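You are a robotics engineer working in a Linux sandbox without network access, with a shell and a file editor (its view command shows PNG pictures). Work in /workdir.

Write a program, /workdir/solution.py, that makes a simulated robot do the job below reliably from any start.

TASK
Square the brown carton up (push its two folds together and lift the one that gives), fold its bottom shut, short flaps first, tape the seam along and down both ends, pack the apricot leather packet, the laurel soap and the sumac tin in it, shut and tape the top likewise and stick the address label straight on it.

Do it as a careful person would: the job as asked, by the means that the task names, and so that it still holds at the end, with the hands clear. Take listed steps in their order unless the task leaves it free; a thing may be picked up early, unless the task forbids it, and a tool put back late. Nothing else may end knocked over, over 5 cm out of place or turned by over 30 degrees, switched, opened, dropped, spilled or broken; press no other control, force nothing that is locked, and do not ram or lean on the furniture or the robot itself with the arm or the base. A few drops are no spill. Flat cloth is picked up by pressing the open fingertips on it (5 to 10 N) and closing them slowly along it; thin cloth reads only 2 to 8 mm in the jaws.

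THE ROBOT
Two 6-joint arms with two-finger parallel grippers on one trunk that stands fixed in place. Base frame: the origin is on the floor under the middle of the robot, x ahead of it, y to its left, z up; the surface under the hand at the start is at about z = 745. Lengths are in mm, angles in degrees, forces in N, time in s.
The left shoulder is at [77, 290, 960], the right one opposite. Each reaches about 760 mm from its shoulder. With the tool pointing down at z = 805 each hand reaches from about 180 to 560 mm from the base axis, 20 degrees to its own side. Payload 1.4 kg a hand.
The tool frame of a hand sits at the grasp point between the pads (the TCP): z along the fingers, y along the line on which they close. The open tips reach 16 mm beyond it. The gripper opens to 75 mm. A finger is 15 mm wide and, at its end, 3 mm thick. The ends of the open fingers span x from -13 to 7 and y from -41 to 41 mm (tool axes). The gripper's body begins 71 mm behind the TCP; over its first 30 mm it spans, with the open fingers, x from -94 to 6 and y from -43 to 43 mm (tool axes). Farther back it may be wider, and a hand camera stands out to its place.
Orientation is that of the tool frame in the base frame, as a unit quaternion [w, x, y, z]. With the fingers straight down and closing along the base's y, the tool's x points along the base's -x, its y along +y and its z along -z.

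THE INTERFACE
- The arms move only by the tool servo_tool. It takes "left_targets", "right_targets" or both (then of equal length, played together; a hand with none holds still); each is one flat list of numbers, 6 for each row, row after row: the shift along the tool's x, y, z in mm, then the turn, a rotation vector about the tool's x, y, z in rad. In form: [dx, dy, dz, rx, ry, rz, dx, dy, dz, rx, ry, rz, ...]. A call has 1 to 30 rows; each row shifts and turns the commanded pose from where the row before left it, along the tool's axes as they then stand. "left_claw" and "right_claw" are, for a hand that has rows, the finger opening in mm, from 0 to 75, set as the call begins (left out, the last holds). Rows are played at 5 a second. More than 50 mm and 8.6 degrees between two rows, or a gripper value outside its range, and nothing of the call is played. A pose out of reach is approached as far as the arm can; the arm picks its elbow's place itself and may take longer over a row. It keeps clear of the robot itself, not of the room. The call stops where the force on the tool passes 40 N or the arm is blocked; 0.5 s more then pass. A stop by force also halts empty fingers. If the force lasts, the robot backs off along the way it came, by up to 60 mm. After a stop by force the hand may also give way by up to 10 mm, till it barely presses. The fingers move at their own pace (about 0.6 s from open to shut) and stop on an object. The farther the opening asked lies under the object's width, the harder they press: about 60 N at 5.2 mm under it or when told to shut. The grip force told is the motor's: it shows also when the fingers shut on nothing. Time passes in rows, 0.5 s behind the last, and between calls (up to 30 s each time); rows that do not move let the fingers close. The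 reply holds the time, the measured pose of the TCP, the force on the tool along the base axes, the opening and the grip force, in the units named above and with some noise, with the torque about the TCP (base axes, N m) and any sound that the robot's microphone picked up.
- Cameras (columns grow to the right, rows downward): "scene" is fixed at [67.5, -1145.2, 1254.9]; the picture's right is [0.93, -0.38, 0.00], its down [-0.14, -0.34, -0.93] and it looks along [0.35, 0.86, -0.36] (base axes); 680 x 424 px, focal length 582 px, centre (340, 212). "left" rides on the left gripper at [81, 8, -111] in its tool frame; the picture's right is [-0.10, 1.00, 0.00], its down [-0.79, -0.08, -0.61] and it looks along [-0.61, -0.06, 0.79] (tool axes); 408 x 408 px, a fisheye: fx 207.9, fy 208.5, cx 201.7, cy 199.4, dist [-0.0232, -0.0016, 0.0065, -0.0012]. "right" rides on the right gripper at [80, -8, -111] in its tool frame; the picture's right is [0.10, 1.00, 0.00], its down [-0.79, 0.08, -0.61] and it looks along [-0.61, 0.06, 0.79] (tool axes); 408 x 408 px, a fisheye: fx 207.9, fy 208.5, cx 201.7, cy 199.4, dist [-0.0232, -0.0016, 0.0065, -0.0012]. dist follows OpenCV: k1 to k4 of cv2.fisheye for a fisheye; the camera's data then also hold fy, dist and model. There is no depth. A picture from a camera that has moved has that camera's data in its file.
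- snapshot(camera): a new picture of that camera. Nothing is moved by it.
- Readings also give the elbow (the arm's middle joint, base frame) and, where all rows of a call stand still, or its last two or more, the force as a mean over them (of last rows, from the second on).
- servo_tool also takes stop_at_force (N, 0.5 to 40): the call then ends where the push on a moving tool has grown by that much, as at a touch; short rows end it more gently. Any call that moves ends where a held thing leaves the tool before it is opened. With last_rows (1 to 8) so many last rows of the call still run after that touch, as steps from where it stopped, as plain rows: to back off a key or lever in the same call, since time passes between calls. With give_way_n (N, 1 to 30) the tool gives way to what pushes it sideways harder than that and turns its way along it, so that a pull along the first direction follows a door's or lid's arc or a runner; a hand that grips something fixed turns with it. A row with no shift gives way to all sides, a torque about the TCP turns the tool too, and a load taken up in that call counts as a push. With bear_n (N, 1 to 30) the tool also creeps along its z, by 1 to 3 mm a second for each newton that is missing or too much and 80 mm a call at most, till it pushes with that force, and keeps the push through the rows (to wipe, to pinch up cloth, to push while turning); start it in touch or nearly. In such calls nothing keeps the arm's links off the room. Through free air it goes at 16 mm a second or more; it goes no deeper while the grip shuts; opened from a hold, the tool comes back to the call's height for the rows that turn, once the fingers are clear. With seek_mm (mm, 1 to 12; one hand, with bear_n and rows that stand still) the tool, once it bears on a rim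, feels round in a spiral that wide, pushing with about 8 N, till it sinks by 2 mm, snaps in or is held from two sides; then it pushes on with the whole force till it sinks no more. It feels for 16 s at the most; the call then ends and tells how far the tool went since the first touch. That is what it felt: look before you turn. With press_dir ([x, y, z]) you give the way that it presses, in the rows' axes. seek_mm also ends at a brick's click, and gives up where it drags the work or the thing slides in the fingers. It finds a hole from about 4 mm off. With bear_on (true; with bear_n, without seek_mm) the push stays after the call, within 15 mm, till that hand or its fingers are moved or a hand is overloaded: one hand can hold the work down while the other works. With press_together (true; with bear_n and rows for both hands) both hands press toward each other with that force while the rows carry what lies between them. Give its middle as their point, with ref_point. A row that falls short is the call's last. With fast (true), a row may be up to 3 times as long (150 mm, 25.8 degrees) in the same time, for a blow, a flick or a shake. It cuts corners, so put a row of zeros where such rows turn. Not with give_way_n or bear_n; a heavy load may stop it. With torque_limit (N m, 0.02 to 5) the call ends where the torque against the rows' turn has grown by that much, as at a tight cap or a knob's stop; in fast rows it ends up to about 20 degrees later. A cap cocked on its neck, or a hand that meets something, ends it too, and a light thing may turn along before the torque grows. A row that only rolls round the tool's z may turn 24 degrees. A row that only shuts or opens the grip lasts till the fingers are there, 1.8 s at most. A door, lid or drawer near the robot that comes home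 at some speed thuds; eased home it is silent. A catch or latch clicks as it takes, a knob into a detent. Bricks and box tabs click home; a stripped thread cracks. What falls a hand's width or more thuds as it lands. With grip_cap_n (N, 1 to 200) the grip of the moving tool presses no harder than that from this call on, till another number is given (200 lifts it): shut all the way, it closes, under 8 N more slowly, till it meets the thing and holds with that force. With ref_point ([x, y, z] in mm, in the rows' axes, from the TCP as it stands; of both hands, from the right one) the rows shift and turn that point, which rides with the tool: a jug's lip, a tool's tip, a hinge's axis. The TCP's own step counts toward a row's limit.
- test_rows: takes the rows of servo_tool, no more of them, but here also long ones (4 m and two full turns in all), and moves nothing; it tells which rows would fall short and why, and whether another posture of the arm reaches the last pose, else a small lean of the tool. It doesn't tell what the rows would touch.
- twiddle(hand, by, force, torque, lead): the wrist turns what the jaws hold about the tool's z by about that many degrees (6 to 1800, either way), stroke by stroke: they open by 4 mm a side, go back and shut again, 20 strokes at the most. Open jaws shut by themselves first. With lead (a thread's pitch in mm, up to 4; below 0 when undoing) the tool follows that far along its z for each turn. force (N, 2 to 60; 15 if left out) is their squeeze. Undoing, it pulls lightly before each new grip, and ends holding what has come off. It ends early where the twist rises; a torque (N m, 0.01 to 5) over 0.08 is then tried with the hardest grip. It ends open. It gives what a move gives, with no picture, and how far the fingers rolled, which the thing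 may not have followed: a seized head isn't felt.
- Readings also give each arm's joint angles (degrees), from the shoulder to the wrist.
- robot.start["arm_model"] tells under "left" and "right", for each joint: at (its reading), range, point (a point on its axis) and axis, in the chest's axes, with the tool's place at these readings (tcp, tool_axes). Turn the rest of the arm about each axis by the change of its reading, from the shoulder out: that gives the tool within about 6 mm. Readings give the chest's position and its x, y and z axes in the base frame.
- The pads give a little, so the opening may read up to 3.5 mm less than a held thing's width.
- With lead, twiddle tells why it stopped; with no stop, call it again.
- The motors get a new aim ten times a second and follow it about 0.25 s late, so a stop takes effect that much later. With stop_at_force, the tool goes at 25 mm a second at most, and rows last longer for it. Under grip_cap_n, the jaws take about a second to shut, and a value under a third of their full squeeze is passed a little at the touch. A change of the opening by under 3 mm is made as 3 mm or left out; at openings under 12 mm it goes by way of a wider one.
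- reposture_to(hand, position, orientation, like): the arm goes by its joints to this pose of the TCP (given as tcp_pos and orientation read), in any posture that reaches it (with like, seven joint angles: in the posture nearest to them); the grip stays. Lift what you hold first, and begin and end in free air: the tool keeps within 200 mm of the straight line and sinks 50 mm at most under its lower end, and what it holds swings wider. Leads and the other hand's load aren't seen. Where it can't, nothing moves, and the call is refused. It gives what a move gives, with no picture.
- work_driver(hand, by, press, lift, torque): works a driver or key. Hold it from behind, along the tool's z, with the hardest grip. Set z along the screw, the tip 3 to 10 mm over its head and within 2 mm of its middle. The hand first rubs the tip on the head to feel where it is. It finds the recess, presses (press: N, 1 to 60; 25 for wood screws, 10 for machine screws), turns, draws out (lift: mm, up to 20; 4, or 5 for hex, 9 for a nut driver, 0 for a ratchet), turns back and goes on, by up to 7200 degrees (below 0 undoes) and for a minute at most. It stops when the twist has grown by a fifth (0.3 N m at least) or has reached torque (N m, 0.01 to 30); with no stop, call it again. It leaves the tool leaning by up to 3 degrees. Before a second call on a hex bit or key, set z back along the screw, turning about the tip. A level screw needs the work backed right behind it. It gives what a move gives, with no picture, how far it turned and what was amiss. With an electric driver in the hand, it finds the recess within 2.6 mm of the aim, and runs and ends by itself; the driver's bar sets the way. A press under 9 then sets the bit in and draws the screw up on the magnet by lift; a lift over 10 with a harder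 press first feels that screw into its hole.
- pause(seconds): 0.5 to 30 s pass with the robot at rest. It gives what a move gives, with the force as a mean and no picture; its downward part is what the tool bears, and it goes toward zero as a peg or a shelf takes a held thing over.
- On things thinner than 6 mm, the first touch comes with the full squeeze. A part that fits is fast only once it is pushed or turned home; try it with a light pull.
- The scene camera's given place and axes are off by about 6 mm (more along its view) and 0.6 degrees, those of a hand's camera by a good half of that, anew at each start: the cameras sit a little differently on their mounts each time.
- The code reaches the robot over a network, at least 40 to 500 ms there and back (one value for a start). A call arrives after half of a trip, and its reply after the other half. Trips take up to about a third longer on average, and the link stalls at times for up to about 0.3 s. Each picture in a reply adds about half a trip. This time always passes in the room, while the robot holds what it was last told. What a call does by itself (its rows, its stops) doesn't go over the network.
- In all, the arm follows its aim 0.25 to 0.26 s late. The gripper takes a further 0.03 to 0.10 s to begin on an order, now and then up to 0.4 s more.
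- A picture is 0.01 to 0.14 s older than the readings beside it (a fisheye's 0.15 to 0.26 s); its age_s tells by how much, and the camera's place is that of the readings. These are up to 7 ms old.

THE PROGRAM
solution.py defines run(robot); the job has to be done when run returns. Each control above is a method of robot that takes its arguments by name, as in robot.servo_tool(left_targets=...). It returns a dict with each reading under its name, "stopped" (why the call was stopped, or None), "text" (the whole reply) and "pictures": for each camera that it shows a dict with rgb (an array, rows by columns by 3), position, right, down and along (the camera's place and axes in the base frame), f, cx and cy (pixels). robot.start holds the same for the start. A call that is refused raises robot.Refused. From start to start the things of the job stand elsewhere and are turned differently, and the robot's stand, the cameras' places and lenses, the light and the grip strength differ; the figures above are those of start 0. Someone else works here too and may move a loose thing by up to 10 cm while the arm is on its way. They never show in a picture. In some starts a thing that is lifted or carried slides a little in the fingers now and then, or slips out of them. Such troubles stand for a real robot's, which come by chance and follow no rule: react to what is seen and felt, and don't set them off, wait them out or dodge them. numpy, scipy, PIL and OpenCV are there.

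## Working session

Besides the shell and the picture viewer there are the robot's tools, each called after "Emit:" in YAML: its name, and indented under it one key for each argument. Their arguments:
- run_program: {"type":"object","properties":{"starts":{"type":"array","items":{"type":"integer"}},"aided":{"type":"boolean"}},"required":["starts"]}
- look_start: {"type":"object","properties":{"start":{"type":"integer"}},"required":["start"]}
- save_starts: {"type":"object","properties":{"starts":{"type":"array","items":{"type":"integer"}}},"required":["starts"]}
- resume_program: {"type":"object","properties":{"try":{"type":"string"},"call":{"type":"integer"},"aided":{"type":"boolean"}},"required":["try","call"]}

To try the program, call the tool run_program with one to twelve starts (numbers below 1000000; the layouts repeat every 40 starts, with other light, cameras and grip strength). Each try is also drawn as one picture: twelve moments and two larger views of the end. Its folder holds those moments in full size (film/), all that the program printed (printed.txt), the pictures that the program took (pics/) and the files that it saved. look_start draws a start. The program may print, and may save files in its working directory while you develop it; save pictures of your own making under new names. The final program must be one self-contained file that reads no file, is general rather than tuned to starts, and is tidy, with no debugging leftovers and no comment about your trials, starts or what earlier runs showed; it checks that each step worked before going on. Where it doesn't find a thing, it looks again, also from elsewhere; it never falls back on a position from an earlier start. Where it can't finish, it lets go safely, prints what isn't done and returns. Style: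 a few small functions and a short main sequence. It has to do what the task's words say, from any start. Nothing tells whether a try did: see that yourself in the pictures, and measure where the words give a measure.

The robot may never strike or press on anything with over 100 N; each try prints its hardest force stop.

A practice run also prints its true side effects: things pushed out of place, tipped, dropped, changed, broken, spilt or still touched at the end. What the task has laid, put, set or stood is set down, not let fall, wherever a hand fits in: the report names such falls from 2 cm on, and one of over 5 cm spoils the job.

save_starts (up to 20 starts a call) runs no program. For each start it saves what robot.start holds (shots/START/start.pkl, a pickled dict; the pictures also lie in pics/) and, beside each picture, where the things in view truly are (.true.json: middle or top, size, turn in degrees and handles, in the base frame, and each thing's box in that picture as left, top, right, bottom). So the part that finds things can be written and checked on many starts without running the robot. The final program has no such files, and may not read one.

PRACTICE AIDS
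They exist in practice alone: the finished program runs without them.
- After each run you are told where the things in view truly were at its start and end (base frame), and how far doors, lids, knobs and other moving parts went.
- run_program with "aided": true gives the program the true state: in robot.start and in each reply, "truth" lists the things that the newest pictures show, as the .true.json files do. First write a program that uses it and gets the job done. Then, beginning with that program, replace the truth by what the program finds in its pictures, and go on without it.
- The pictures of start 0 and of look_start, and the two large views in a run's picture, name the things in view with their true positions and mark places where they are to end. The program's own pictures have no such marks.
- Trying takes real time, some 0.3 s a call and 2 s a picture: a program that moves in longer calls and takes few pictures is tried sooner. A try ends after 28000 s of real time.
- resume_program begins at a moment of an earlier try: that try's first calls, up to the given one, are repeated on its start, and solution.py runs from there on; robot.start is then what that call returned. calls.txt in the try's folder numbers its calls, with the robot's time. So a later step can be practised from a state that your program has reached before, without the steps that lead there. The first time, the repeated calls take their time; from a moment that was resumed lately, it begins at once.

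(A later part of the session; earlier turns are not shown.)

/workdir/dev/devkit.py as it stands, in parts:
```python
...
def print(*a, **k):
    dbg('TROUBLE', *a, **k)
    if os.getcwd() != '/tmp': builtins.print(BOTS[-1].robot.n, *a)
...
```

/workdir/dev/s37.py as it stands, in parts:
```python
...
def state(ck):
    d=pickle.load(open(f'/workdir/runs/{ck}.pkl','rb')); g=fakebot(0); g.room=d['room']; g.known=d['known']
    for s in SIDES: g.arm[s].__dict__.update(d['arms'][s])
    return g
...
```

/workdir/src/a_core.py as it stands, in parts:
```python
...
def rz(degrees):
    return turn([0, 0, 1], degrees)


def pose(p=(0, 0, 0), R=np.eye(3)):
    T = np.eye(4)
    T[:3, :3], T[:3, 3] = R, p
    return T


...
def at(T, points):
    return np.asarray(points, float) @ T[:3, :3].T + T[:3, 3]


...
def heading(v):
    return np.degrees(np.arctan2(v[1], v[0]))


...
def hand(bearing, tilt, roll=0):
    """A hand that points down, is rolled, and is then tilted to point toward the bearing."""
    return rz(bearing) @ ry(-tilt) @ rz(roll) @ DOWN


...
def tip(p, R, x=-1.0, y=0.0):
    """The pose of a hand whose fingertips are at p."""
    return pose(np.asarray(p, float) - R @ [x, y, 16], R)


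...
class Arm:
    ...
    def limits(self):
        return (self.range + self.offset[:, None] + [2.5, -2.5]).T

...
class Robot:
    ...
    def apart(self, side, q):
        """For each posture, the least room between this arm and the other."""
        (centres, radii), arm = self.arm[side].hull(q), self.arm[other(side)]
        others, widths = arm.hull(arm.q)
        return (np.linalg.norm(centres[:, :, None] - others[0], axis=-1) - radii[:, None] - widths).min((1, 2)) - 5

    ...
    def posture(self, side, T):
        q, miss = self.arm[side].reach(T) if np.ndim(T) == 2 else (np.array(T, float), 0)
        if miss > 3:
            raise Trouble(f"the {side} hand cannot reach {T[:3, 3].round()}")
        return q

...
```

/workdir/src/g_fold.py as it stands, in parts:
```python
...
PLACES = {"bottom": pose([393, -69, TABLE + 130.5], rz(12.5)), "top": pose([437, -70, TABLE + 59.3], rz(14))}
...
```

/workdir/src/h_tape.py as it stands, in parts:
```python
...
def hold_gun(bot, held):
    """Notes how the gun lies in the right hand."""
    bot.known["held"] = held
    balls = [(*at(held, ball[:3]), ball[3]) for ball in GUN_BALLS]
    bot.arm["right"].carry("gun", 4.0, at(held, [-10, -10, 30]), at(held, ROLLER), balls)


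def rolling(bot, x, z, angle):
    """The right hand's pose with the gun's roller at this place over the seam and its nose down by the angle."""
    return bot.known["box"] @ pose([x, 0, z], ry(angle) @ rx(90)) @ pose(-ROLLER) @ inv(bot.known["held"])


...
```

```bash
cd /workdir; cat dev/util.py | head -120; cat dev/devkit.py; cat dev/s37.py
```

```text
import sys,json,glob,os
for _f in sorted(glob.glob('/workdir/src/[a-y]_*.py')): exec(compile(open(_f).read(),_f,'exec'))
import pickle,traceback
dbg=print
np.set_printoptions(precision=1, suppress=True, linewidth=200)
def start(st): return pickle.load(open(f'/workdir/shots/{st%40}/start.pkl','rb'))
def truth(st):
    T={}
    for c in ('scene','left','right'):
        for t in json.load(open(f'/workdir/shots/{st%40}/pics/000_{c}.true.json'))['things']: T[t['name']]=t
    return T
def line(im,v,A,B,f=1,col=(0,255,0)):
    uv=(v.pixels(np.linspace(A,B,20))+.5)*f-.5
    cv2.polylines(im,[np.round(np.clip(uv,-5000,5000)*16).astype(np.int32)],False,col,1,cv2.LINE_AA,4)
def big(v,f): return cv2.resize(v.rgb[:,:,::-1],None,fx=f,fy=f,interpolation=cv2.INTER_CUBIC if f>=1 else cv2.INTER_AREA)
def grid(ims,n):
    h=max(i.shape[0] for i in ims); w=max(i.shape[1] for i in ims)
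    ims=[cv2.copyMakeBorder(i,0,h-i.shape[0],0,w-i.shape[1],0) for i in ims]
    while len(ims)%n: ims.append(ims[0]*0)
    return np.vstack([np.hstack(ims[i:i+n]) for i in range(0,len(ims),n)])
def lastrun(k=-1): return sorted(glob.glob('/workdir/runs/*_start*'),key=lambda s:(int(s.split('/')[-1].split('_')[0]),os.path.getmtime(s)))[k]
def fix_arm(a):
    a.twist = np.zeros((6, 4, 4)); a.twist[:, :3, :3] = np.cross(np.eye(3), a.axis[:, None]); a.twist[:, :3, 3] = np.cross(a.point, a.axis)
    a.load = getattr(a, 'load', []); a.rise = getattr(a, 'rise', 0.); a.tint = getattr(a, 'tint', np.array([.24, .36, 4.58]))
def fakebot(st=14):
    return Robot(type('S',(),dict(start=start(st))))
def load(d=None):
    d=d or lastrun()
    if not d.startswith('/'): d=sorted(glob.glob('/workdir/runs/'+d+'*'))[0]
    L=pickle.load(open(d+'/log.pkl','rb'));arms={}
    for s in SIDES: arms[s]=Arm.__new__(Arm);arms[s].__dict__.update(L['arms'][s]);fix_arm(arms[s])
    V=[]
    for x in L['views']:
        v=View.__new__(View);v.__dict__.update(x);v.arm=arms.get(x['arm']);v.balls=getattr(v,'balls',[]);v.covered=getattr(v,'covered',[]);V.append(v)
    return V,arms,L['log']
def label(im,t):
    im=np.ascontiguousarray(im);cv2.putText(im,str(t),(4,16),0,.55,(0,0,0),3);cv2.putText(im,str(t),(4,16),0,.55,(0,255,255),1);return im
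def ortho(v,B,x0,x1,y0,y1,z,res=.5,step=20):
    X,Y=np.meshgrid(np.arange(x0,x1,res),np.arange(y1,y0,-res))
    im=cv2.remap(np.ascontiguousarray(v.rgb[:,:,::-1]),v.pixels(at(B,np.dstack([X,Y,X*0+z]))).astype(np.float32),None,cv2.INTER_CUBIC)
    for x in range(int(np.ceil(x0/step))*step,x1,step):
        for y in range(int(np.ceil(y0/step))*step,y1,step): cv2.circle(im,(int((x-x0)/res),int((y1-y)/res)),2 if x%100==0 and y%100==0 else 1,(255,255,0),-1)
        cv2.putText(im,str(x),(int((x-x0)/res)-10,10),0,.35,(255,255,255))
    for y in range(int(np.ceil(y0/step))*step,y1,step): cv2.putText(im,str(y),(0,int((y1-y)/res)+4),0,.35,(255,255,255))
    return im
def save(im,n='a'): cv2.imwrite(f'/workdir/v/{n}.png',im)
def sheet(d=None,n=4,crop=(100,60,560,424),f=.8,sel=None,name='a'):
    V,_,_=load(d);ims=[]
    for v in (V if sel is None else V[sel]):
        if v.arm is None: im=v.rgb[crop[1]:crop[3],crop[0]:crop[2],::-1]
        else: im=v.rgb[:crop[3]-crop[1],:,::-1]
        ims.append(label(cv2.resize(im,None,fx=f,fy=f,interpolation=cv2.INTER_AREA if f<1 else cv2.INTER_CUBIC),f"{v.n} {getattr(v,'tag','')}"))
    save(grid(ims,n),name)
def mosaic(V,x0,x1,y0,y1,z,res=1.,step=50):
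    X,Y=np.meshgrid(np.arange(x0,x1,res),np.arange(y1,y0,-res)); st=[]
    for v in V:
        if v.arm is None: continue
        uv=v.pixels(np.dstack([X,Y,X*0+z])).astype(np.float32)
        im=cv2.remap(v.rgb,uv,None,cv2.INTER_CUBIC).astype(np.float32); im[cv2.remap(v.clear(),uv,None,cv2.INTER_NEAREST)==0]=np.nan; st.append(im)
    import warnings; warnings.simplefilter('ignore')
    im=np.nan_to_num(np.nanmedian(np.array(st),0)).astype(np.uint8)[:,:,::-1].copy()
    for x in range(int(np.ceil(x0/step))*step,x1,step):
        for y in range(int(np.ceil(y0/step))*step,y1,step): cv2.circle(im,(int((x-x0)/res),int((y1-y)/res)),1,(255,255,0),-1)
        cv2.putText(im,str(x),(int((x-x0)/res)-10,10),0,.35,(255,255,255))
    for y in range(int(np.ceil(y0/step))*step,y1,step): cv2.putText(im,str(y),(0,int((y1-y)/res)+4),0,.35,(255,255,255))
    return im
STS=[0,1,5,8,9,11,14,18,21,33,35,37]
def alltruth(st,V=()):
    T=truth(st)
    for v in V:
        for t in v.truth or []: T[t['name']]=t
    if 'label feeder' not in T:
        t=T['address label']; T['label feeder']=dict(t,centre=at(pose(t['centre'],rz(t['yaw'])),[0,33,-38]))
    if 'brown carton' not in T:
        t=T['brown carton inside']; T['brown carton']=dict(t,centre=at(pose(t['top'],rz(t['yaw'])),[0,50,-76]))
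    return T

def resurvey(st,run='043'):
    """recalibrates a stored survey with the present model"""
    V,arms,_=load(f'{run}_start{st}'); H=[v for v in V if v.arm][:24]
    for v in H: a=v.arm; v.q=v.motors+a.sag(v.motors)-a.FLEX*(v.aim-v.motors-v.sense*a.DRAG)/a.GIVE-a.LAG*v.sense; v.place()
    n=calibrate(list(arms.values()),H); return H,arms,alltruth(st,V),n
def overlay(v,parts,f=2,col=(0,255,0),im=None):
    im=big(v,f) if im is None else im; P,t=outline(parts); ok=visible(v,P,parts)
    for p in (v.pixels(P[ok])+.5)*f-.5: cv2.circle(im,tuple(np.round(p*16).astype(int).tolist()),14,col,-1,cv2.LINE_AA,4)
    return im

def showfits(run=None,sel=None,f=1.,n=4,maxv=4):
    d=lastrun() if run is None else sorted(glob.glob('/workdir/runs/'+run+'*'))[0]
    V={v.n:v for v in load(d)[0]}; F=pickle.load(open(d+'/fits.pkl','rb')); ims=[]
    for i in (range(len(F)) if sel is None else sel):
        for k in F[i][0][:maxv]: ims.append(label(overlay(V[k],F[i][1],f)[:int(330*f)],f'{i}:{k}'))
    save(grid(ims,n))
def truebot(st):
    """a robot whose room comes from the truth of a start"""
    g=fakebot(st); T={}
    for d in sorted(glob.glob(f'/workdir/shots/{st%40}/pics/*.true.json')):
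        for t in json.load(open(d))['things']: T[t['name']]=t
    P=lambda t,o=(0,0,0):pose([*t.get('centre',t.get('top'))[:2],745],rz(t['yaw']))@pose(o)
    K=dict(carton=P(T['brown carton inside'],[0,50,0]),gun=P(T['red tape gun'],[23,7,0]) if 'red tape gun' in T else P(T['laurel soap'])@pose([0,0,0],rz(86))@pose([87,-120,0]),label=P(T['address label']),soap=P(T['laurel soap']),tin=P(T['sumac tin']),packet=P(T['apricot leather packet']))
    for n,X in K.items(): note(g,n,shifted(X,[-12,0,0]))
    k=g.known
    for n,(_,th,mid,_) in TRAYS.items(): note(g,n,k[th[0]]@pose(mid))
    k['edge']={1:-505,33:-520,9:-475,11:-475,35:-425,21:-376,37:-360}.get(st%40,-610)
    g.room['stand']=[block(pose([max(K['carton'][0,3]+190,660)-12,K['carton'][1,3]-75,745])@pose([0,0,0],ry(12))@pose([70,0,150]),160,440,330)]
    g.room['wall']=[block(pose([400,max(470,K['label'][1,3]+120,K['packet'][1,3]+60)+145,1000]),1600,200,1200)]
    for a in g.arm.values(): a.q=np.array(REST,float); a.goal=a.fk(a.q)
    return g

# ---- development only
import pickle, os, time, traceback
np.set_printoptions(precision=1, suppress=True, linewidth=200)
class Spy:
    """counts calls, logs replies"""
    def __init__(s, robot): s.r = robot; s.start = robot.start; s.n = 0; s.log = []; s.last = {}; s.Refused = getattr(robot, 'Refused', Exception)
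    def __getattr__(s, name):
        def call(**a):
            r = getattr(s.r, name)(**a); s.n += 1; s.last = r
            s.log.append((s.n, name, {k: v for k, v in r.items() if k != 'pictures'}))
            if r.get('stopped') or 'out of reach' in r['text']: dbg('  call', s.n, 'STOP', r['stopped'] or [l for l in r['text'].split('\n') if 'reach' in l])
            for l in r['text'].split('\n'):
                if 'sound' in l or 'heard' in l or 'microphone' in l: dbg('  call', s.n, l)
            return r
        return call
VIEWS = []
_look = Robot.look
def _spy_look(self, name):
    v = _look(self, name); v.n = self.robot.n; v.name = name; v.truth = self.robot.last.get('truth'); v.hands = {s: a.true() for s, a in self.arm.items()}
    if v.arm: v.motors, v.sense, v.aim = v.arm.motors, v.arm.sense, v.arm.aim
    VIEWS.append(v); return v
Robot.look = _spy_look
_send = Robot.send
def _spy_send(self, steps, options):
    ok = _send(self, steps, options); self.robot.log[-1][2]['sent'] = {s: a.sent for s, a in self.arm.items()}
    return ok
Robot.send = _spy_send
def view_dict(v):
    d = dict(v.__dict__); d['arm'] = v.arm.side if v.arm else None; return d
def dump(g):
    pickle.dump(dict(views=[view_dict(v) for v in VIEWS], log=g.robot.log, arms={s: a.__dict__ for s, a in g.arm.items()}), open('log.pkl', 'wb'))
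def checkpoint(g, name, **state):
    pickle.dump(dict(n=g.robot.n, arms={s: dict(a.__dict__) for s, a in g.arm.items()}, state=state, room=g.room, known=g.known), open(f'ck_{name}.pkl', 'wb'))
    dbg('checkpoint', name, 'at call', g.robot.n)
def fix_arm(a):
    a.twist = np.zeros((6, 4, 4)); a.twist[:, :3, :3] = np.cross(np.eye(3), a.axis[:, None]); a.twist[:, :3, 3] = np.cross(a.point, a.axis)
    a.thing = getattr(a, 'thing', None); a.load = getattr(a, 'load', []); a.rise = getattr(a, 'rise', 0.); a.tint = getattr(a, 'tint', np.array([.24, .36, 4.58]))
def restore(robot, path):
    d = pickle.load(open(path, 'rb')); g = Robot.__new__(Robot); g.robot = Spy(robot); g.robot.n = d['n']; g.reply = robot.start; g.arm = {}; g.heard = ''; g.tries = 0
    g.room = Robot(robot).room if 'arm_model' in robot.start else Robot(type('S', (), dict(start=pickle.load(open('/workdir/shots/0/start.pkl', 'rb'))))).room
    g.room.update(d.get('room', {})); g.known = d.get('known', {})
    for s in SIDES:
        g.arm[s] = Arm.__new__(Arm); g.arm[s].push = np.zeros(3); g.arm[s].sense = np.zeros(6); g.arm[s].carry(); g.arm[s].__dict__.update(d['arms'][s])
        fix_arm(g.arm[s])
        if 'aim' not in d['arms'][s]: g.arm[s].aim = g.arm[s].aim_for(g.arm[s].row())
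    return g, d['state']
def tell(g, tag=''):
    out = [tag]
    for s, a in g.arm.items():
        out.append(f"{s[0]} {a.true()[:3,3].round()} e{(a.true()[:3,3]-a.goal[:3,3]).round()} a{gap(a.true(),a.goal)[1]:.0f} F{a.force.round()} w{a.width:.0f}")
    dbg(g.robot.n, *out)
SHORT = {'back bottom flap': 'Bb', 'front bottom flap': 'Fb', 'left bottom flap': 'Lb', 'right bottom flap': 'Rb', 'back top flap': 'Bt', 'front top flap': 'Ft', 'left top flap': 'Lt', 'right top flap': 'Rt', 'left wall': 'L', 'right wall': 'R', 'back wall': 'B'}
KNOWN = {}
def carton_truth(g, tag=''):
    out = []
    for t in g.robot.last.get('truth') or []:
        KNOWN[t['name']] = t
        n = t['name'].replace('brown carton', '').strip()
        if n in SHORT: out.append(f"{SHORT[n]}{t['now']:.0f}")
        elif n == '': out.append(f"C{np.array(t['centre']).astype(int)}y{t['yaw']:.0f}t{t.get('tilt')}")
    dbg('   ', tag, *sorted(out))
def snap(g, tag='', cams=('scene',)):
    for c in cams: v = g.look(c); v.tag = tag
    tell(g, tag); carton_truth(g)
def tip_at(g, s, x=-1.0, y=0.0): return at(g.arm[s].true(), [x, y, 16])

def aim(g, side, eye, target, up=(1, 0, 0), off=22):
    """tool pose whose camera is at eye and has the target 'off' degrees above the picture's centre"""
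    z = unit(np.subtract(target, eye)); R = axes(z, -np.asarray(up, float)) @ ry(37.6 - off)
    return pose(np.asarray(eye, float) - R @ [81, 8 if side == 'left' else -8, -111], R)
def tell(g, tag=''):
    out = [tag]
    for s, a in g.arm.items():
        if s in QUIET: continue
        out.append(f"{s[0]} {at(a.true(), a.contact).round()} e{(at(a.true(), a.contact)-at(a.goal, a.contact)).round()} a{gap(a.true(),a.goal)[1]:.0f} P{a.felt()} w{a.width:.0f}")
    dbg(g.robot.n, *out)
QUIET = set()
def carton_truth(g, tag='', seen={}):
    out = []
    for t in g.robot.last.get('truth') or []:
        KNOWN[t['name']] = t
        n = t['name'].replace('brown carton', '').strip()
        if n in SHORT: k, s = SHORT[n], f"{t['now']:.0f}"
        elif n == '' or 'tray' not in n and 'door' not in n and n != 'inside' and 'centre' in t: k, s = n[-5:] or 'C', f"{np.array(t['centre']).astype(int)}y{t.get('yaw',0):.0f}t{t.get('tilt')}"
        else: continue
        if seen.get(k) != s.replace('-0', '0'): out.append(k + s)
        seen[k] = s.replace('-0', '0')
    if out: dbg('   ', tag, *sorted(out))
_fit = fit
def fit(views, model, spread):
    x, q = _fit(views, model, spread); FITS.append(([v.n for v in views], model(x), model(0 * x)))
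    if VERBOSE: dbg('      fit', [v.n for v in views][-4:], x, round(q, 2))
    return x, q
FITS = []; VERBOSE = True
_dump = dump
def dump(g):
    _dump(g); pickle.dump(FITS, open('fits.pkl', 'wb'))
def stages(robot, *steps, ck=None, first=0):
    global VERBOSE
    g = restore(robot, f'/workdir/runs/{ck}.pkl')[0] if ck else Robot(Spy(robot)); BOTS.append(g)
    try:
        for k, step in enumerate(steps, first):
            VERBOSE = step is not survey
            if not persist(g, step): print('GAVE UP', step.__name__); break
            checkpoint(g, f'{k}_{step.__name__}'); tell(g); carton_truth(g)
    finally: dump(g)
def best_view(g, side, p, normal, n=6000):
    """a posture whose camera sees the point p on a surface with this normal"""
    arm = g.arm[side]; lo, hi = arm.limits(); rng = np.random.default_rng(0); sgn = 1 if side == 'left' else -1
    def score(q):
        F = arm.chain(q)[0]; eye = F[:, :3, :3] @ [81, 8 * sgn, -111] + F[:, :3, 3]; d = p - eye; dist = np.linalg.norm(d, axis=1); d /= dist[:, None]
        loc = np.einsum('nij,ni->nj', F[:, :3, :3], d); off = np.degrees(np.arccos(loc @ unit([-.2, 0, .98])))
        return np.minimum(-(d @ normal), .8) / np.maximum(dist, 150) * 200 - np.maximum(off - 18, 0) * .02 - np.maximum(30 - g.clearance(side, q), 0) * .05
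    q = rng.uniform(np.maximum(lo + 6, [-60, -50, 25, -80, 0, -115]), np.minimum(hi - 6, [80, 80, 160, 85, 180, 115]), (n, 6)); s = score(q)
    for sc in (10, 6, 3, 2):
        q = np.clip(np.repeat(q[np.argsort(-s)[:10]], 100, 0) + rng.normal(0, sc, (1000, 6)), np.maximum(lo + 6, [-90, -90, 25, -90, -90, -115]), hi - 6); s = score(q)
    dbg('view score', s.max().round(2), q[s.argmax()].round()); return q[s.argmax()]
def inspect(g):
    """pictures of both end walls and the top"""
    B = g.known['box']; g.go('left', REST)
    for side, p, n in (('right', [-114, 0, 10], -B[:3, 0]), ('right', [114, 0, 10], B[:3, 0]), ('right', [0, 0, 59], UP)):
        try: g.go(side, best_view(g, side, at(B, p), n), hold=2); g.look(side).tag = 'inspect'
        except Trouble as e: dbg(e)
    dbg([t for t in g.robot.last.get('truth') or [] if 'address' in t['name']])
import builtins
_LOG = []
def dbg(*a, **k):
    if os.getcwd() == '/tmp': return builtins.print(*a, **k)
    if not _LOG: _LOG.append(open('dev.txt', 'w'))
    builtins.print(*a, **k, file=_LOG[0], flush=True)
def print(*a, **k):
    dbg('TROUBLE', *a, **k)
    if os.getcwd() != '/tmp': builtins.print(BOTS[-1].robot.n, *a)
BOTS = []
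from util import *
def state(ck):
    d=pickle.load(open(f'/workdir/runs/{ck}.pkl','rb')); g=fakebot(0); g.room=d['room']; g.known=d['known']
    for s in SIDES: g.arm[s].__dict__.update(d['arms'][s])
    return g
if __name__=='__main__':
  for st in (0,6,27,19):
    g=state(f'078_start{st}/ck_lay_out'); C=g.known['carton']; a=g.arm['right']; a.width=28
    for z in (45,12,-2):
        q=g.posture('right',at_edge(C,-143,z)); c,r=a.balls(q); d=g.spaces(c,[n for n in g.room if n!='trunk'])[0]-r; k=d.argmin()
        print(st,z,q.round(),k,len(r),c[0,k].round(),r[k],d[k].round())
```

```bash
cd /workdir/dev; cat > s42.py <<'E'
from s37 import *
way=[(160,10,66),(138,4,73),(126,4,76),(122,26,72),(122,46,68),(125,52,65),(127,76,64),(102,80,65),(102,70,65),(74,70,66)]
cands=[(-78,-25,31),(-76,-42,38),(-74,-31,31),(-72,-35,31),(-70,-38,31),(-70,-38,36),(-69,-42,31),(-68,-42,38),(-66,-48,31),(-74,-31,25),(-74,-31,38),(-78,-25,38),(-78,-25,25)]
for ck,ck2 in (('086_start117/ck_8_fold_long','086_start117/ck_9_tape'),('086_start117/ck_14_fold_long','086_start117/ck_15_tape'),('086_start89/ck_14_fold_long','086_start89/ck_15_tape'),('086_start48/ck_8_fold_long','086_start48/ck_9_tape')):
    g=state(ck); hold_gun(g,state(ck2).known['held']); B0=g.known['box']; print(ck,B0[:3,3],heading(B0[:3,0]))
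    for dy in (-7,0,7):
      P=PLACES['top' if '14' in ck else 'bottom']; B=pose(P[:3,3],rz(dy)@P[:3,:3]); g.known['box']=B; out=[]
      for x,b,t in cands:
        L=g.arm['left']; L.width=75; L.q=g.posture('left',tip(at(B,[x,0,60]),B[:3,:3]@hand(b,t),x=4)); R=g.arm['right']; R.width=22
        q=np.array([g.posture('right',rolling(g,*w)) for w in way]); a=g.apart('right',q); lo,hi=L.limits()
        out.append(f"{a.min():.0f}@{a.argmin()}/{np.minimum(L.q-lo,hi-L.q).min():.0f}")
      print(dy,*out)
print(cands)
E
python3 s42.py
```

```text
086_start117/ck_8_fold_long [384.4 -77.8 877.3] 12.879149671383056
-7 24@9/39 41@9/57 19@9/42 15@9/43 12@9/44 29@9/52 10@9/45 33@9/57 5@9/47 -2@9/33 43@9/52 49@9/49 3@9/31
0 14@2/34 39@2/53 23@2/37 22@9/39 18@9/41 35@2/49 16@9/42 38@9/54 10@9/44 5@9/29 23@2/47 12@2/43 10@9/26Traceback (most recent call last):
  File "/workdir/dev/s42.py", line 10, in <module>
    q=np.array([g.posture('right',rolling(g,*w)) for w in way]); a=g.apart('right',q); lo,hi=L.limits()
                ~~~~~~~~~^^^^^^^^^^^^^^^^^^^^^^^
  File "/workdir/src/a_core.py", line 435, in posture
    raise Trouble(f"the {side} hand cannot reach {T[:3, 3].round()}")
util.Trouble: the right hand cannot reach [ 495.  -21. 1067.]
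```

```bash
cd /workdir; cat runs/086_start101/dev.txt | cut -c1-220; cat src/d_trays.py
```

```text
{'carton': [1.36, 0.47], 'soap': [1.18, 0.58], 'tin': [1.16, 0.53], 'packet': [0.62, 0.52], 'label': [0.91, 0.51], 'gun': [1.44, 0.52]}
edge -372 240
checkpoint 0_survey at call 36
36  l [372.  79. 952.] e[0. 0. 0.] a0 P[-0.3  0.2  0.8] w75 r [ 445. -170.  973.] e[0. 0. 0.] a0 P[ 0.1 -0.2 -0.3] w75
      soap[ 504 -294  766]y86t0 B178 Bb0 Bt0 Fb0 L2 Lb0 R2 Rb-0 Rt-0 acket[682 570 760]y102t0 c tin[ 405 -283  763]y82t0 e gun[ 458 -159  779]y172t0 label[547 541 825]y102t0
rim [-22.  122.   19.2] [-0.6  0.  -0.8]
47 rim l [ 380.  369. 1004.] e[0. 1. 2.] a0 P[ 0.1 -0.2 -0.6] w0 r [ 443. -331.  767.] e[ 3. -0.  3.] a0 P[ 0.7 -0.1 -2.3] w4
      soap[ 505 -293  766]y86t0 Ft0 Lt0 c tin[ 405 -282  763]y82t0 e gun[ 459 -159  779]y172t0 eeder[515 534 787]y102t0
50 slid l [ 380.  369. 1004.] e[-0.  1.  2.] a0 P[ 0.1 -0.2 -0.6] w0 r [ 462. -442.  767.] e[ 4. -3.  3.] a1 P[-0.6 -2.7  0.3] w4
      soap[ 521 -397  766]y94t0 c tin[ 421 -399  763]y89t0 e gun[ 459 -269  779]y179t0
52 slid l [ 380.  369. 1004.] e[0. 1. 2.] a0 P[ 0.1 -0.2 -0.6] w0 r [ 462. -442.  767.] e[ 8. -6.  5.] a2 P[-0.3 -2.4 -0.9] w4
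      soap[ 521 -398  766]y93t0 e gun[ 458 -270  779]y179t0
gun tray [ 441.9 -317.4  739.4] 179.0 0.64
rim [-87.  -62.   19.2] [-0.  -0.6 -0.8]
66 rim l [658. 472. 761.] e[-2.  1. -3.] a1 P[ 1.3  0.2 -2.1] w4 r [ 380. -370. 1002.] e[-0. -2. -1.] a0 P[ 0.4  0.3 -0.8] w20
      soap[ 521 -397  766]y94t0 aflet[810  84 878]y-88t0 e gun[ 458 -269  779]y179t0
69 slid l [516. 460. 764.] e[ 14. -11.   0.] a6 P[-9.6  0.8  6. ] w4 r [ 380. -370. 1002.] e[-0. -2. -1.] a0 P[ 0.4  0.3 -0.8] w20
     acket[553 550 760]y94t0 eeder[383 538 787]y94t0
71 slid l [505. 467. 765.] e[ 17. -15.   0.] a7 P[-10.9   0.9   7.5] w5 r [ 379. -370. 1002.] e[-1. -2. -1.] a0 P[ 0.3  0.3 -0.5] w20
     acket[539 557 760]y96t0 eeder[369 540 787]y96t0 label[401 544 825]y96t0
label tray [441.5 551.8 744.7] 95.0 0.56
rim [-87.   0.  21.] [ 0.  0. -1.]
87 rim l [448. 461. 765.] e[-1. -4. -1.] a1 P[-0.   0.8 -0.8] w5 r [ 379. -370. 1002.] e[-1. -2. -0.] a0 P[ 0.4  0.4 -0.6] w20
     acket[539 558 760]y96t0 eeder[368 540 787]y96t0
90 slid l [447. 461. 766.] e[ 6.  1. -0.] a4 P[-3.4 -1.8 -0.5] w5 r [ 379. -370. 1002.] e[-1. -2. -0.] a0 P[ 0.4  0.4 -0.6] w20
     acket[538 558 760]y96t0
92 slid l [447. 461. 766.] e[12.  2. -0.] a7 P[-3.9 -2.4 -0.8] w5 r [ 379. -370. 1002.] e[-1. -2. -0.] a0 P[ 0.4  0.4 -0.6] w20
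label tray [441.4 551.7 746.8] 95.0 0.57
rim [-87.   0.  21.] [ 0.  0. -1.]
108 rim l [448. 461. 765.] e[-1. -4. -1.] a1 P[-0.   0.7 -0.8] w5 r [ 379. -370. 1003.] e[-1. -2.  0.] a0 P[ 0.3  0.4 -0.4] w20
     C[485 212 747]y-115t0
111 slid l [447. 461. 766.] e[ 6.  1. -0.] a4 P[-3.4 -1.8 -1. ] w5 r [ 379. -370. 1003.] e[-1. -2.  0.] a0 P[ 0.3  0.4 -0.4] w20
113 slid l [447. 461. 766.] e[12.  2. -1.] a7 P[-4.1 -2.5 -0.2] w5 r [ 379. -370. 1003.] e[-1. -2.  0.] a0 P[ 0.3  0.4 -0.4] w20
label tray [441.3 551.6 745.8] 95.0 0.57
TROUBLE make_room: the label tray does not slide
['make_room', 'bring_tray']
121 trouble l [387. 519. 936.] e[-2. -0.  0.] a0 P[ 0.2  0.1 -0.3] w21 r [ 379. -370. 1003.] e[-1. -2.  0.] a0 P[ 0.3  0.4 -0.4] w20
gun tray [ 441.6 -317.5  739.2] 179.0 0.66
label tray [440.9 551.7 746.7] 95.0 0.55
rim [-87.   0.  21.] [ 0.  0. -1.]
149 rim l [448. 461. 765.] e[-1. -4. -1.] a1 P[-0.1  0.6 -0.9] w5 r [ 381. -367. 1002.] e[ 1.  1. -1.] a0 P[ 0.1 -0.2 -0.4] w0
152 slid l [447. 461. 766.] e[ 6.  1. -0.] a4 P[-3.5 -1.8  0. ] w5 r [ 381. -367. 1002.] e[ 1.  1. -1.] a0 P[ 0.1 -0.2 -0.4] w0
154 slid l [447. 461. 766.] e[11.  2. -1.] a7 P[-4.1 -2.6  0.7] w5 r [ 381. -367. 1002.] e[ 1.  1. -1.] a0 P[ 0.1 -0.2 -0.4] w0
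     label[400 544 825]y96t0
label tray [440.8 551.7 746.7] 95.0 0.57
rim [-87.   0.  21.] [ 0.  0. -1.]
169 rim l [448. 462. 765.] e[-1. -3. -1.] a1 P[ 0.1  0.6 -2.2] w5 r [ 380. -368. 1002.] e[ 0.  0. -1.] a0 P[ 0.1 -0.2 -0.2] w0
172 slid l [447. 460. 766.] e[ 6.  0. -0.] a4 P[-3.3 -1.8 -1.4] w5 r [ 380. -368. 1002.] e[ 0. -0. -1.] a0 P[-0.  -0.1 -0.2] w0
     acket[537 558 760]y96t0 eeder[367 540 787]y96t0
174 slid l [447. 461. 766.] e[11.  2. -1.] a6 P[-3.9 -2.4 -0.7] w5 r [ 380. -368. 1002.] e[ 0. -0. -1.] a0 P[-0.  -0.1 -0.2] w0
label tray [440.6 552.  747.9] 95.0 0.56
rim [-87.   0.  21.] [ 0.  0. -1.]
190 rim l [449. 462. 766.] e[ 0. -3. -0.] a0 P[-0.2  0.5 -1. ] w5 r [ 380. -368. 1002.] e[ 0. -0. -1.] a0 P[-0.1 -0.1  0.2] w0
     acket[537 559 760]y96t0 eeder[367 541 787]y96t0
193 slid l [448. 461. 766.] e[ 7.  2. -0.] a4 P[-3.3 -1.9 -1.3] w5 r [ 380. -368. 1002.] e[ 0. -0. -1.] a0 P[-0.1 -0.1  0.2] w0
195 slid l [448. 462. 766.] e[13.  4. -1.] a6 P[-4.2 -2.7 -0.3] w5 r [ 380. -368. 1002.] e[ 0. -0. -1.] a0 P[-0.1 -0.1  0.2] w0
label tray [440.4 552.4 746.7] 95.0 0.56
TROUBLE make_room: the label tray does not slide
['make_room', 'bring_tray']
203 trouble l [388. 519. 935.] e[-2. -1. -0.] a1 P[ 0.3  0.3 -0.4] w21 r [ 380. -368. 1002.] e[-0. -0. -1.] a0 P[-0.  -0.1 -0. ] w0
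     eeder[367 540 787]y96t0
gun tray [ 441.8 -317.5  739.2] 179.0 0.7
label tray [439.9 552.3 745.9] 95.0 0.55
rim [-87.   0.  21.] [ 0.  0. -1.]
230 rim l [448. 462. 765.] e[-0. -4. -1.] a1 P[-0.   0.8 -1.4] w5 r [ 381. -368. 1002.] e[ 1.  0. -0.] a0 P[ 0.2 -0.2 -1.1] w0
     eeder[367 541 787]y96t0
233 slid l [446. 461. 766.] e[ 5.  1. -0.] a3 P[-3.1 -1.9 -1.3] w5 r [ 381. -368. 1002.] e[ 1.  0. -0.] a0 P[ 0.2 -0.2 -1.1] w0
     eeder[367 540 787]y96t0
235 slid l [446. 461. 766.] e[10.  3. -1.] a6 P[-3.7 -2.7 -0.9] w5 r [ 381. -368. 1002.] e[ 1.  0. -0.] a0 P[ 0.2 -0.2 -1.1] w0
     label[399 544 825]y96t0
label tray [440.3 552.5 746. ] 95.0 0.55
rim [-87.   0.  21.] [ 0.  0. -1.]
252 rim l [447. 463. 765.] e[-2. -3. -1.] a1 P[-0.1  0.4  0.6] w5 r [ 381. -368. 1002.] e[ 1. -0. -0.] a0 P[ 0.2 -0.2 -0.8] w0
     acket[536 560 760]y96t0 eeder[367 541 787]y96t0 label[399 545 825]y96t0
255 slid l [446. 462. 766.] e[ 5.  2. -0.] a4 P[-3.3 -2.3  0.5] w5 r [ 381. -368. 1002.] e[ 1. -0. -0.] a0 P[ 0.2 -0.2 -0.8] w0
     eeder[366 541 787]y96t0 label[399 544 825]y96t0
257 slid l [446. 461. 766.] e[ 9.  4. -1.] a6 P[-3.8 -3.   0.9] w5 r [ 381. -368. 1002.] e[ 1. -0. -0.] a0 P[ 0.2 -0.2 -1. ] w0
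label tray [439.4 552.7 746.1] 96.0 0.55
rim [-87.   0.  21.] [ 0.  0. -1.]
271 rim l [447. 463. 765.] e[-1. -4. -1.] a1 P[-0.   0.7 -1. ] w5 r [ 381. -368. 1002.] e[ 1. -0. -0.] a0 P[ 0.2 -0.2 -1. ] w0
     acket[536 560 760]y97t0 eeder[366 541 787]y97t0 label[399 545 825]y97t0
274 slid l [446. 462. 766.] e[ 5.  3. -0.] a3 P[-3.1 -2.3 -0.6] w5 r [ 381. -368. 1002.] e[ 1. -0. -0.] a0 P[ 0.2 -0.2 -1. ] w0
     label[399 544 825]y97t0
276 slid l [446. 462. 766.] e[10.  5. -1.] a6 P[-3.8 -3.1 -0.3] w5 r [ 381. -368. 1002.] e[ 1. -0. -0.] a0 P[ 0.2 -0.2 -1. ] w0
label tray [438.9 552.6 744.8] 96.0 0.58
TROUBLE make_room: the label tray does not slide
['make_room', 'bring_tray']
284 trouble l [390. 521. 940.] e[2. 1. 4.] a1 P[ 0.2  0.4 -2.3] w21 r [ 381. -368. 1002.] e[ 1. -0. -0.] a0 P[ 0.2 -0.1 -0.6] w0
gun tray [ 441.9 -317.5  739.1] 179.0 0.68
label tray [439.2 553.2 747.3] 96.0 0.56
rim [-87.   0.  21.] [ 0.  0. -1.]
310 rim l [448. 463. 765.] e[ 0. -4. -1.] a1 P[-0.1  0.8 -1.2] w5 r [ 380. -369. 1003.] e[-0. -1.  1.] a0 P[ 0.6  0.  -1.8] w0
313 slid l [447. 462. 766.] e[ 6.  2. -0.] a3 P[-3.1 -2.3 -1.3] w5 r [ 380. -369. 1003.] e[-0. -1.  1.] a0 P[ 0.6  0.  -1.8] w0
315 slid l [447. 462. 766.] e[12.  4. -1.] a6 P[-3.9 -3.1  0.3] w5 r [ 380. -369. 1003.] e[-0. -1.  1.] a0 P[ 0.6  0.  -1.8] w0
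     eeder[366 540 787]y97t0
label tray [439.2 552.6 746.1] 96.0 0.56
rim [-87.   0.  21.] [ 0.  0. -1.]
329 rim l [447. 463. 766.] e[-1. -3. -0.] a1 P[-0.   0.6 -1.7] w5 r [ 380. -369. 1003.] e[-1. -1.  1.] a0 P[ 0.7  0.  -2. ] w0
332 slid l [446. 462. 766.] e[ 5.  2. -0.] a3 P[-3.1 -2.2 -0.7] w5 r [ 380. -369. 1003.] e[-1. -1.  1.] a0 P[ 0.7  0.  -2. ] w0
     acket[535 560 760]y97t0 label[398 544 825]y97t0
334 slid l [446. 461. 766.] e[10.  4. -1.] a6 P[-3.7 -2.9 -0.2] w5 r [ 379. -369. 1003.] e[-1. -1.  1.] a0 P[ 0.7  0.  -2. ] w0
label tray [438.4 553.1 746.6] 96.0 0.56
rim [-87.   0.  21.] [ 0.  0. -1.]
348 rim l [447. 463. 766.] e[-0. -4. -0.] a1 P[-0.1  0.7 -1.4] w5 r [ 379. -369. 1004.] e[-1. -1.  1.] a0 P[ 0.6  0.  -1.6] w0
     eeder[365 540 787]y97t0
351 slid l [446. 462. 766.] e[ 5.  3. -0.] a3 P[-3.  -2.4 -1.2] w5 r [ 379. -369. 1004.] e[-1. -1.  1.] a0 P[ 0.6  0.  -1.6] w0
353 slid l [446. 462. 766.] e[10.  4. -0.] a5 P[-3.5 -3.  -1.8] w5 r [ 379. -369. 1004.] e[-1. -1.  1.] a0 P[ 0.7  0.1 -1.6] w0
label tray [437.7 552.5 745.7] 96.0 0.58
TROUBLE make_room: the label tray does not slide
['make_room', 'bring_tray']
362 trouble l [390. 521. 940.] e[2. 1. 4.] a1 P[ 0.3  0.6 -2.7] w21 r [ 379. -369. 1004.] e[-1. -1.  1.] a0 P[ 0.7  0.1 -1.6] w0
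TROUBLE GAVE UP make_room
checkpoint 2_put_gun at call 369
369  l [ 380.  367. 1002.] e[-0. -1. -1.] a0 P[-0.   0.2 -0.1] w41 r [ 379. -369.  999.] e[-1. -1. -4.] a1 P[-0.2  0.1  1.2] w0
checkpoint 3_push_carton_aside at call 369
369  l [ 380.  367. 1002.] e[-0. -1. -1.] a0 P[-0.   0.2 -0.1] w41 r [ 379. -369.  999.] e[-1. -1. -4.] a1 P[-0.2  0.1  1.2] w0
checkpoint 4_return_gun at call 369
369  l [ 380.  367. 1002.] e[-0. -1. -1.] a0 P[-0.   0.2 -0.1] w41 r [ 379. -369.  999.] e[-1. -1. -4.] a1 P[-0.2  0.1  1.2] w0
gun tray [ 441.8 -317.3  739.1] 179.0 0.68
rim [ -30. -122.   21.] [ 0.  0. -1.]
381 rim l [ 380.  366. 1001.] e[-0. -2. -1.] a0 P[-0.1  0.4  0.6] w41 r [ 472. -197.  765.] e[-2. -1. -1.] a1 P[ 0.3  0.2 -1.6] w5
      soap[ 521 -398  766]y93t0 e gun[ 458 -270  779]y179t0
384 slid l [ 380.  366. 1001.] e[-0. -2. -1.] a0 P[-0.1  0.4  0.6] w41 r [482. -87. 765.] e[-2.  3. -1.] a2 P[ 0.2  3.  -1.7] w5
      soap[ 509 -293  766]y88t0 c tin[ 409 -284  763]y84t0 e gun[ 459 -159  779]y174t0
386 slid l [ 380.  366. 1001.] e[-0. -2. -1.] a0 P[-0.1  0.4  0.6] w41 r [481. -87. 765.] e[-4.  7. -2.] a3 P[ 0.6  2.4 -0.8] w5
gun tray [ 439.1 -207.1  739.4] 173.0 0.62
label tray [438.3 553.3 737.5] 96.0 0.57
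rim [-87.  -62.   19.2] [ 0.  -0.6 -0.8]
404 rim l [508. 471. 764.] e[-1. -2.  0.] a0 P[ 0.2  0.4 -0.9] w4 r [ 381. -367. 1003.] e[1. 1. 1.] a0 P[ 0.5 -0.3 -1.8] w21
     C[484 218 747]y-115t0 acket[535 562 760]y97t0 e gun[ 459 -160  779]y174t0 eeder[365 541 787]y97t0 label[398 545 825]y97t0
407 slid l [636. 484. 761.] e[-24.  12.  -3.] a6 P[ 9.2 -0.3 -4.1] w4 r [ 381. -367. 1003.] e[1. 1. 1.] a0 P[ 0.5 -0.3 -1.8] w21
     acket[648 583 760]y106t0 eeder[483 537 787]y106t0 label[515 546 825]y106t0
409 slid l [653. 478. 761.] e[-29.  20.  -9.] a8 P[12.1 -0.6 -5.9] w4 r [ 381. -367. 1003.] e[1. 1. 1.] a0 P[ 0.5 -0.3 -1.8] w21
     acket[668 578 760]y104t0 eeder[502 535 787]y104t0 label[534 543 825]y104t0
label tray [574.3 551.7 743.5] 103.0 0.52
checkpoint 5_return_trays at call 416
416  l [480. 508. 915.] e[-3.  1. -1.] a0 P[-0.3 -0.5  0.9] w20 r [ 381. -367. 1003.] e[1. 1. 1.] a0 P[ 0.5 -0.2 -1.8] w21
     acket[668 577 760]y104t0 eeder[503 535 787]y104t0 label[535 543 825]y104t0
TROUBLE Not done: looking over the table; squaring the carton up; folding its bottom shut; taping its bottom; turning it over; packing it; folding its top shut; taping its top; sticking the label on


# ---------------------------------------------------------------- making room

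def rim_grips(name):
    """Poses of a hand that pinches a tray's rim, in the tray's frame; those near the middle of a side come first."""
    size = TRAYS[name][3]
    for along, tilt, about, flip in itertools.product((0, 30, -30, 70, -70, 105, -105), (0, 22, 40),
                                                      (0, 90, 180, 270), (0, 180)):
        length, width = size[::-1] if about % 180 else size
        if abs(along) < length / 2 - 25:
            yield pose(R=rz(about)) @ tip([along, width / 2 - 3, 5], hand(flip, tilt), x=3 * (tilt > 0))


def drag_tray(bot, name, to):
    """Pinches a tray's rim, slides the tray with the things on it, and looks where it got to."""
    def ways():
        for grip in rim_grips(name):
            lever = np.cross((T @ grip)[:3, 3] - T[:3, 3], way)[2]
            if abs(lever) < 115 and (T @ grip)[1, 3] > bot.known["edge"] + 10:
                if bot.ease(side, [to @ grip, back(to @ grip, 60)], set(bot.room) - {"trunk", "wall"}) > 10:
                    yield [back(T @ grip, 60), T @ grip]

    (side, things, _, _), T = TRAYS[name], bot.known[name]
    way = unit(to[:3, 3] - T[:3, 3])
    bot.go(other(side), REST)
    bot.grip(side, 18)
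    above, grip = bot.choose(side, ways(), (name, "table"), enough=4, least=-6)
    dbg("rim", at(inv(T), grip[:3, 3]), (inv(T) @ grip)[:3, 2])
    bot.go(side, above)
    bot.settle(side, back(grip, 25))
    bot.move(**{side: grip, side + "_push": -UP}, speed=30, hold=2)
    if not 2 < bot.grip(side, 0, 5) < 12:
        raise Trouble(f"the {name}'s rim is not between the fingers")
    bot.arm[side].carry(name)
    snap(bot, "rim")
    end = to @ inv(T) @ grip
    bot.move(**{side: blend(grip, end, 0.1), side + "_push": 3 * way}, speed=20)
    bot.move(**{side: end}, speed=30, spin=6, hold=3)
    snap(bot, "slid")
    bot.move(**{side: end @ inv(bot.arm[side].true()) @ end}, speed=30, spin=6, hold=3)
    guess = bot.arm[side].true() @ inv(grip) @ T
    snap(bot, "slid")
    let_go(bot, side, 18)
    guess = pose([*guess[:2, 3], TABLE], rz(heading(guess[:3, 0])))
    note_tray(bot, name, guess)
    see_tray(bot, name)


def note_tray(bot, name, T):
    shift = pose([*T[:2, 3], TABLE], T[:3, :3]) @ inv(bot.known[name])
    for thing in {name, *TRAYS[name][1]} & set(bot.room):
        note(bot, thing, shift @ bot.known[thing])


def see_tray(bot, name):
    T = bot.known[name]
    views = [peek(bot, TRAYS[name][0], T[:3, 3], 320, rolls) for rolls in ((40, 20, 0), (-40, -20, 0))]
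    T, quality = search(views, T, PARTS[name])
    dbg(name, T[:3, 3], heading(T[:3, 0]).round(), round(quality, 2))
    if quality < 0.3:
        raise Trouble(f"the {name} is not to be seen")
    note_tray(bot, name, T)


def bring_tray(bot, name, to):
    for _ in range(3):
        far, askew = gap(bot.known[name], to)
        if far < 15 and askew < 6:
            return
        drag_tray(bot, name, to)
    raise Trouble(f"the {name} does not slide")


def make_room(bot):
    """Slides the gun's tray aside if it cramps the work, and the other one nearer if the packet is out of reach."""
    known = bot.known
    bot.meet(REST, REST, (0, 0))
    if "moves" not in known:
        known["moves"], T = {}, known["gun tray"]
        if at(T, outline(PARTS["gun tray"])[0])[:, 1].max() > -190:
            square = rz(180 * round(heading(T[:3, 0]) / 180))
            known["moves"]["gun tray"] = T, pose([min(T[0, 3], 470), max(-345, known["edge"] + 55), TABLE], square)
        elif handiness(bot, roomy_place(bot, known["carton"])) < 10:
            known["moves"]["gun tray"] = T, shifted(T, [0, -40, 0])
        beyond = np.linalg.norm(known["packet"][:2, 3] - [60, 300]) - 520
        if beyond > 25:
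            known["moves"]["label tray"] = known["label tray"], shifted(known["label tray"], [-1.1 * beyond, 0, 0])
    for name, (_, to) in known["moves"].items():
        if bot.tries:
            see_tray(bot, name)
        bring_tray(bot, name, to)


def push_carton_aside(bot):
    """Pushes the carton to the left with two fingertips, if the gun's tray or its handle's swing needs the room."""
    known, needed = bot.known, []
    if "box" not in known:
        return
    if "gun tray" in known["moves"]:
        needed.append(at(known["moves"]["gun tray"][0], outline(PARTS["gun tray"])[0])[:, 1].max() + 15)
    if gap(known["rack"], known["gun home"])[1] > 60:
        needed.append(known["gun tray"][1, 3] + 270)
    B, way = known["box"], max(needed, default=-np.inf) - outline(bot.room["carton"])[0][:, 1].min()
    if way > 0:
        start, by = backstop(B), (way + 12) * B[:3, 1] / B[1, 1]
        bot.meet(REST, shifted(start, -25 * B[:3, 1]), (None, 70))
        bot.move(right=[start, shifted(start, by)], speed=40, hold=2)
        bot.move(right=shifted(start, by - 30 * B[:3, 1]))
        note_box(bot, shifted(B, by), bot.known["upper"])
        see_box(bot)


def return_trays(bot):
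    for name, (home, _) in bot.known.get("moves", {}).items():
        see_tray(bot, name)
        bring_tray(bot, name, home)
```

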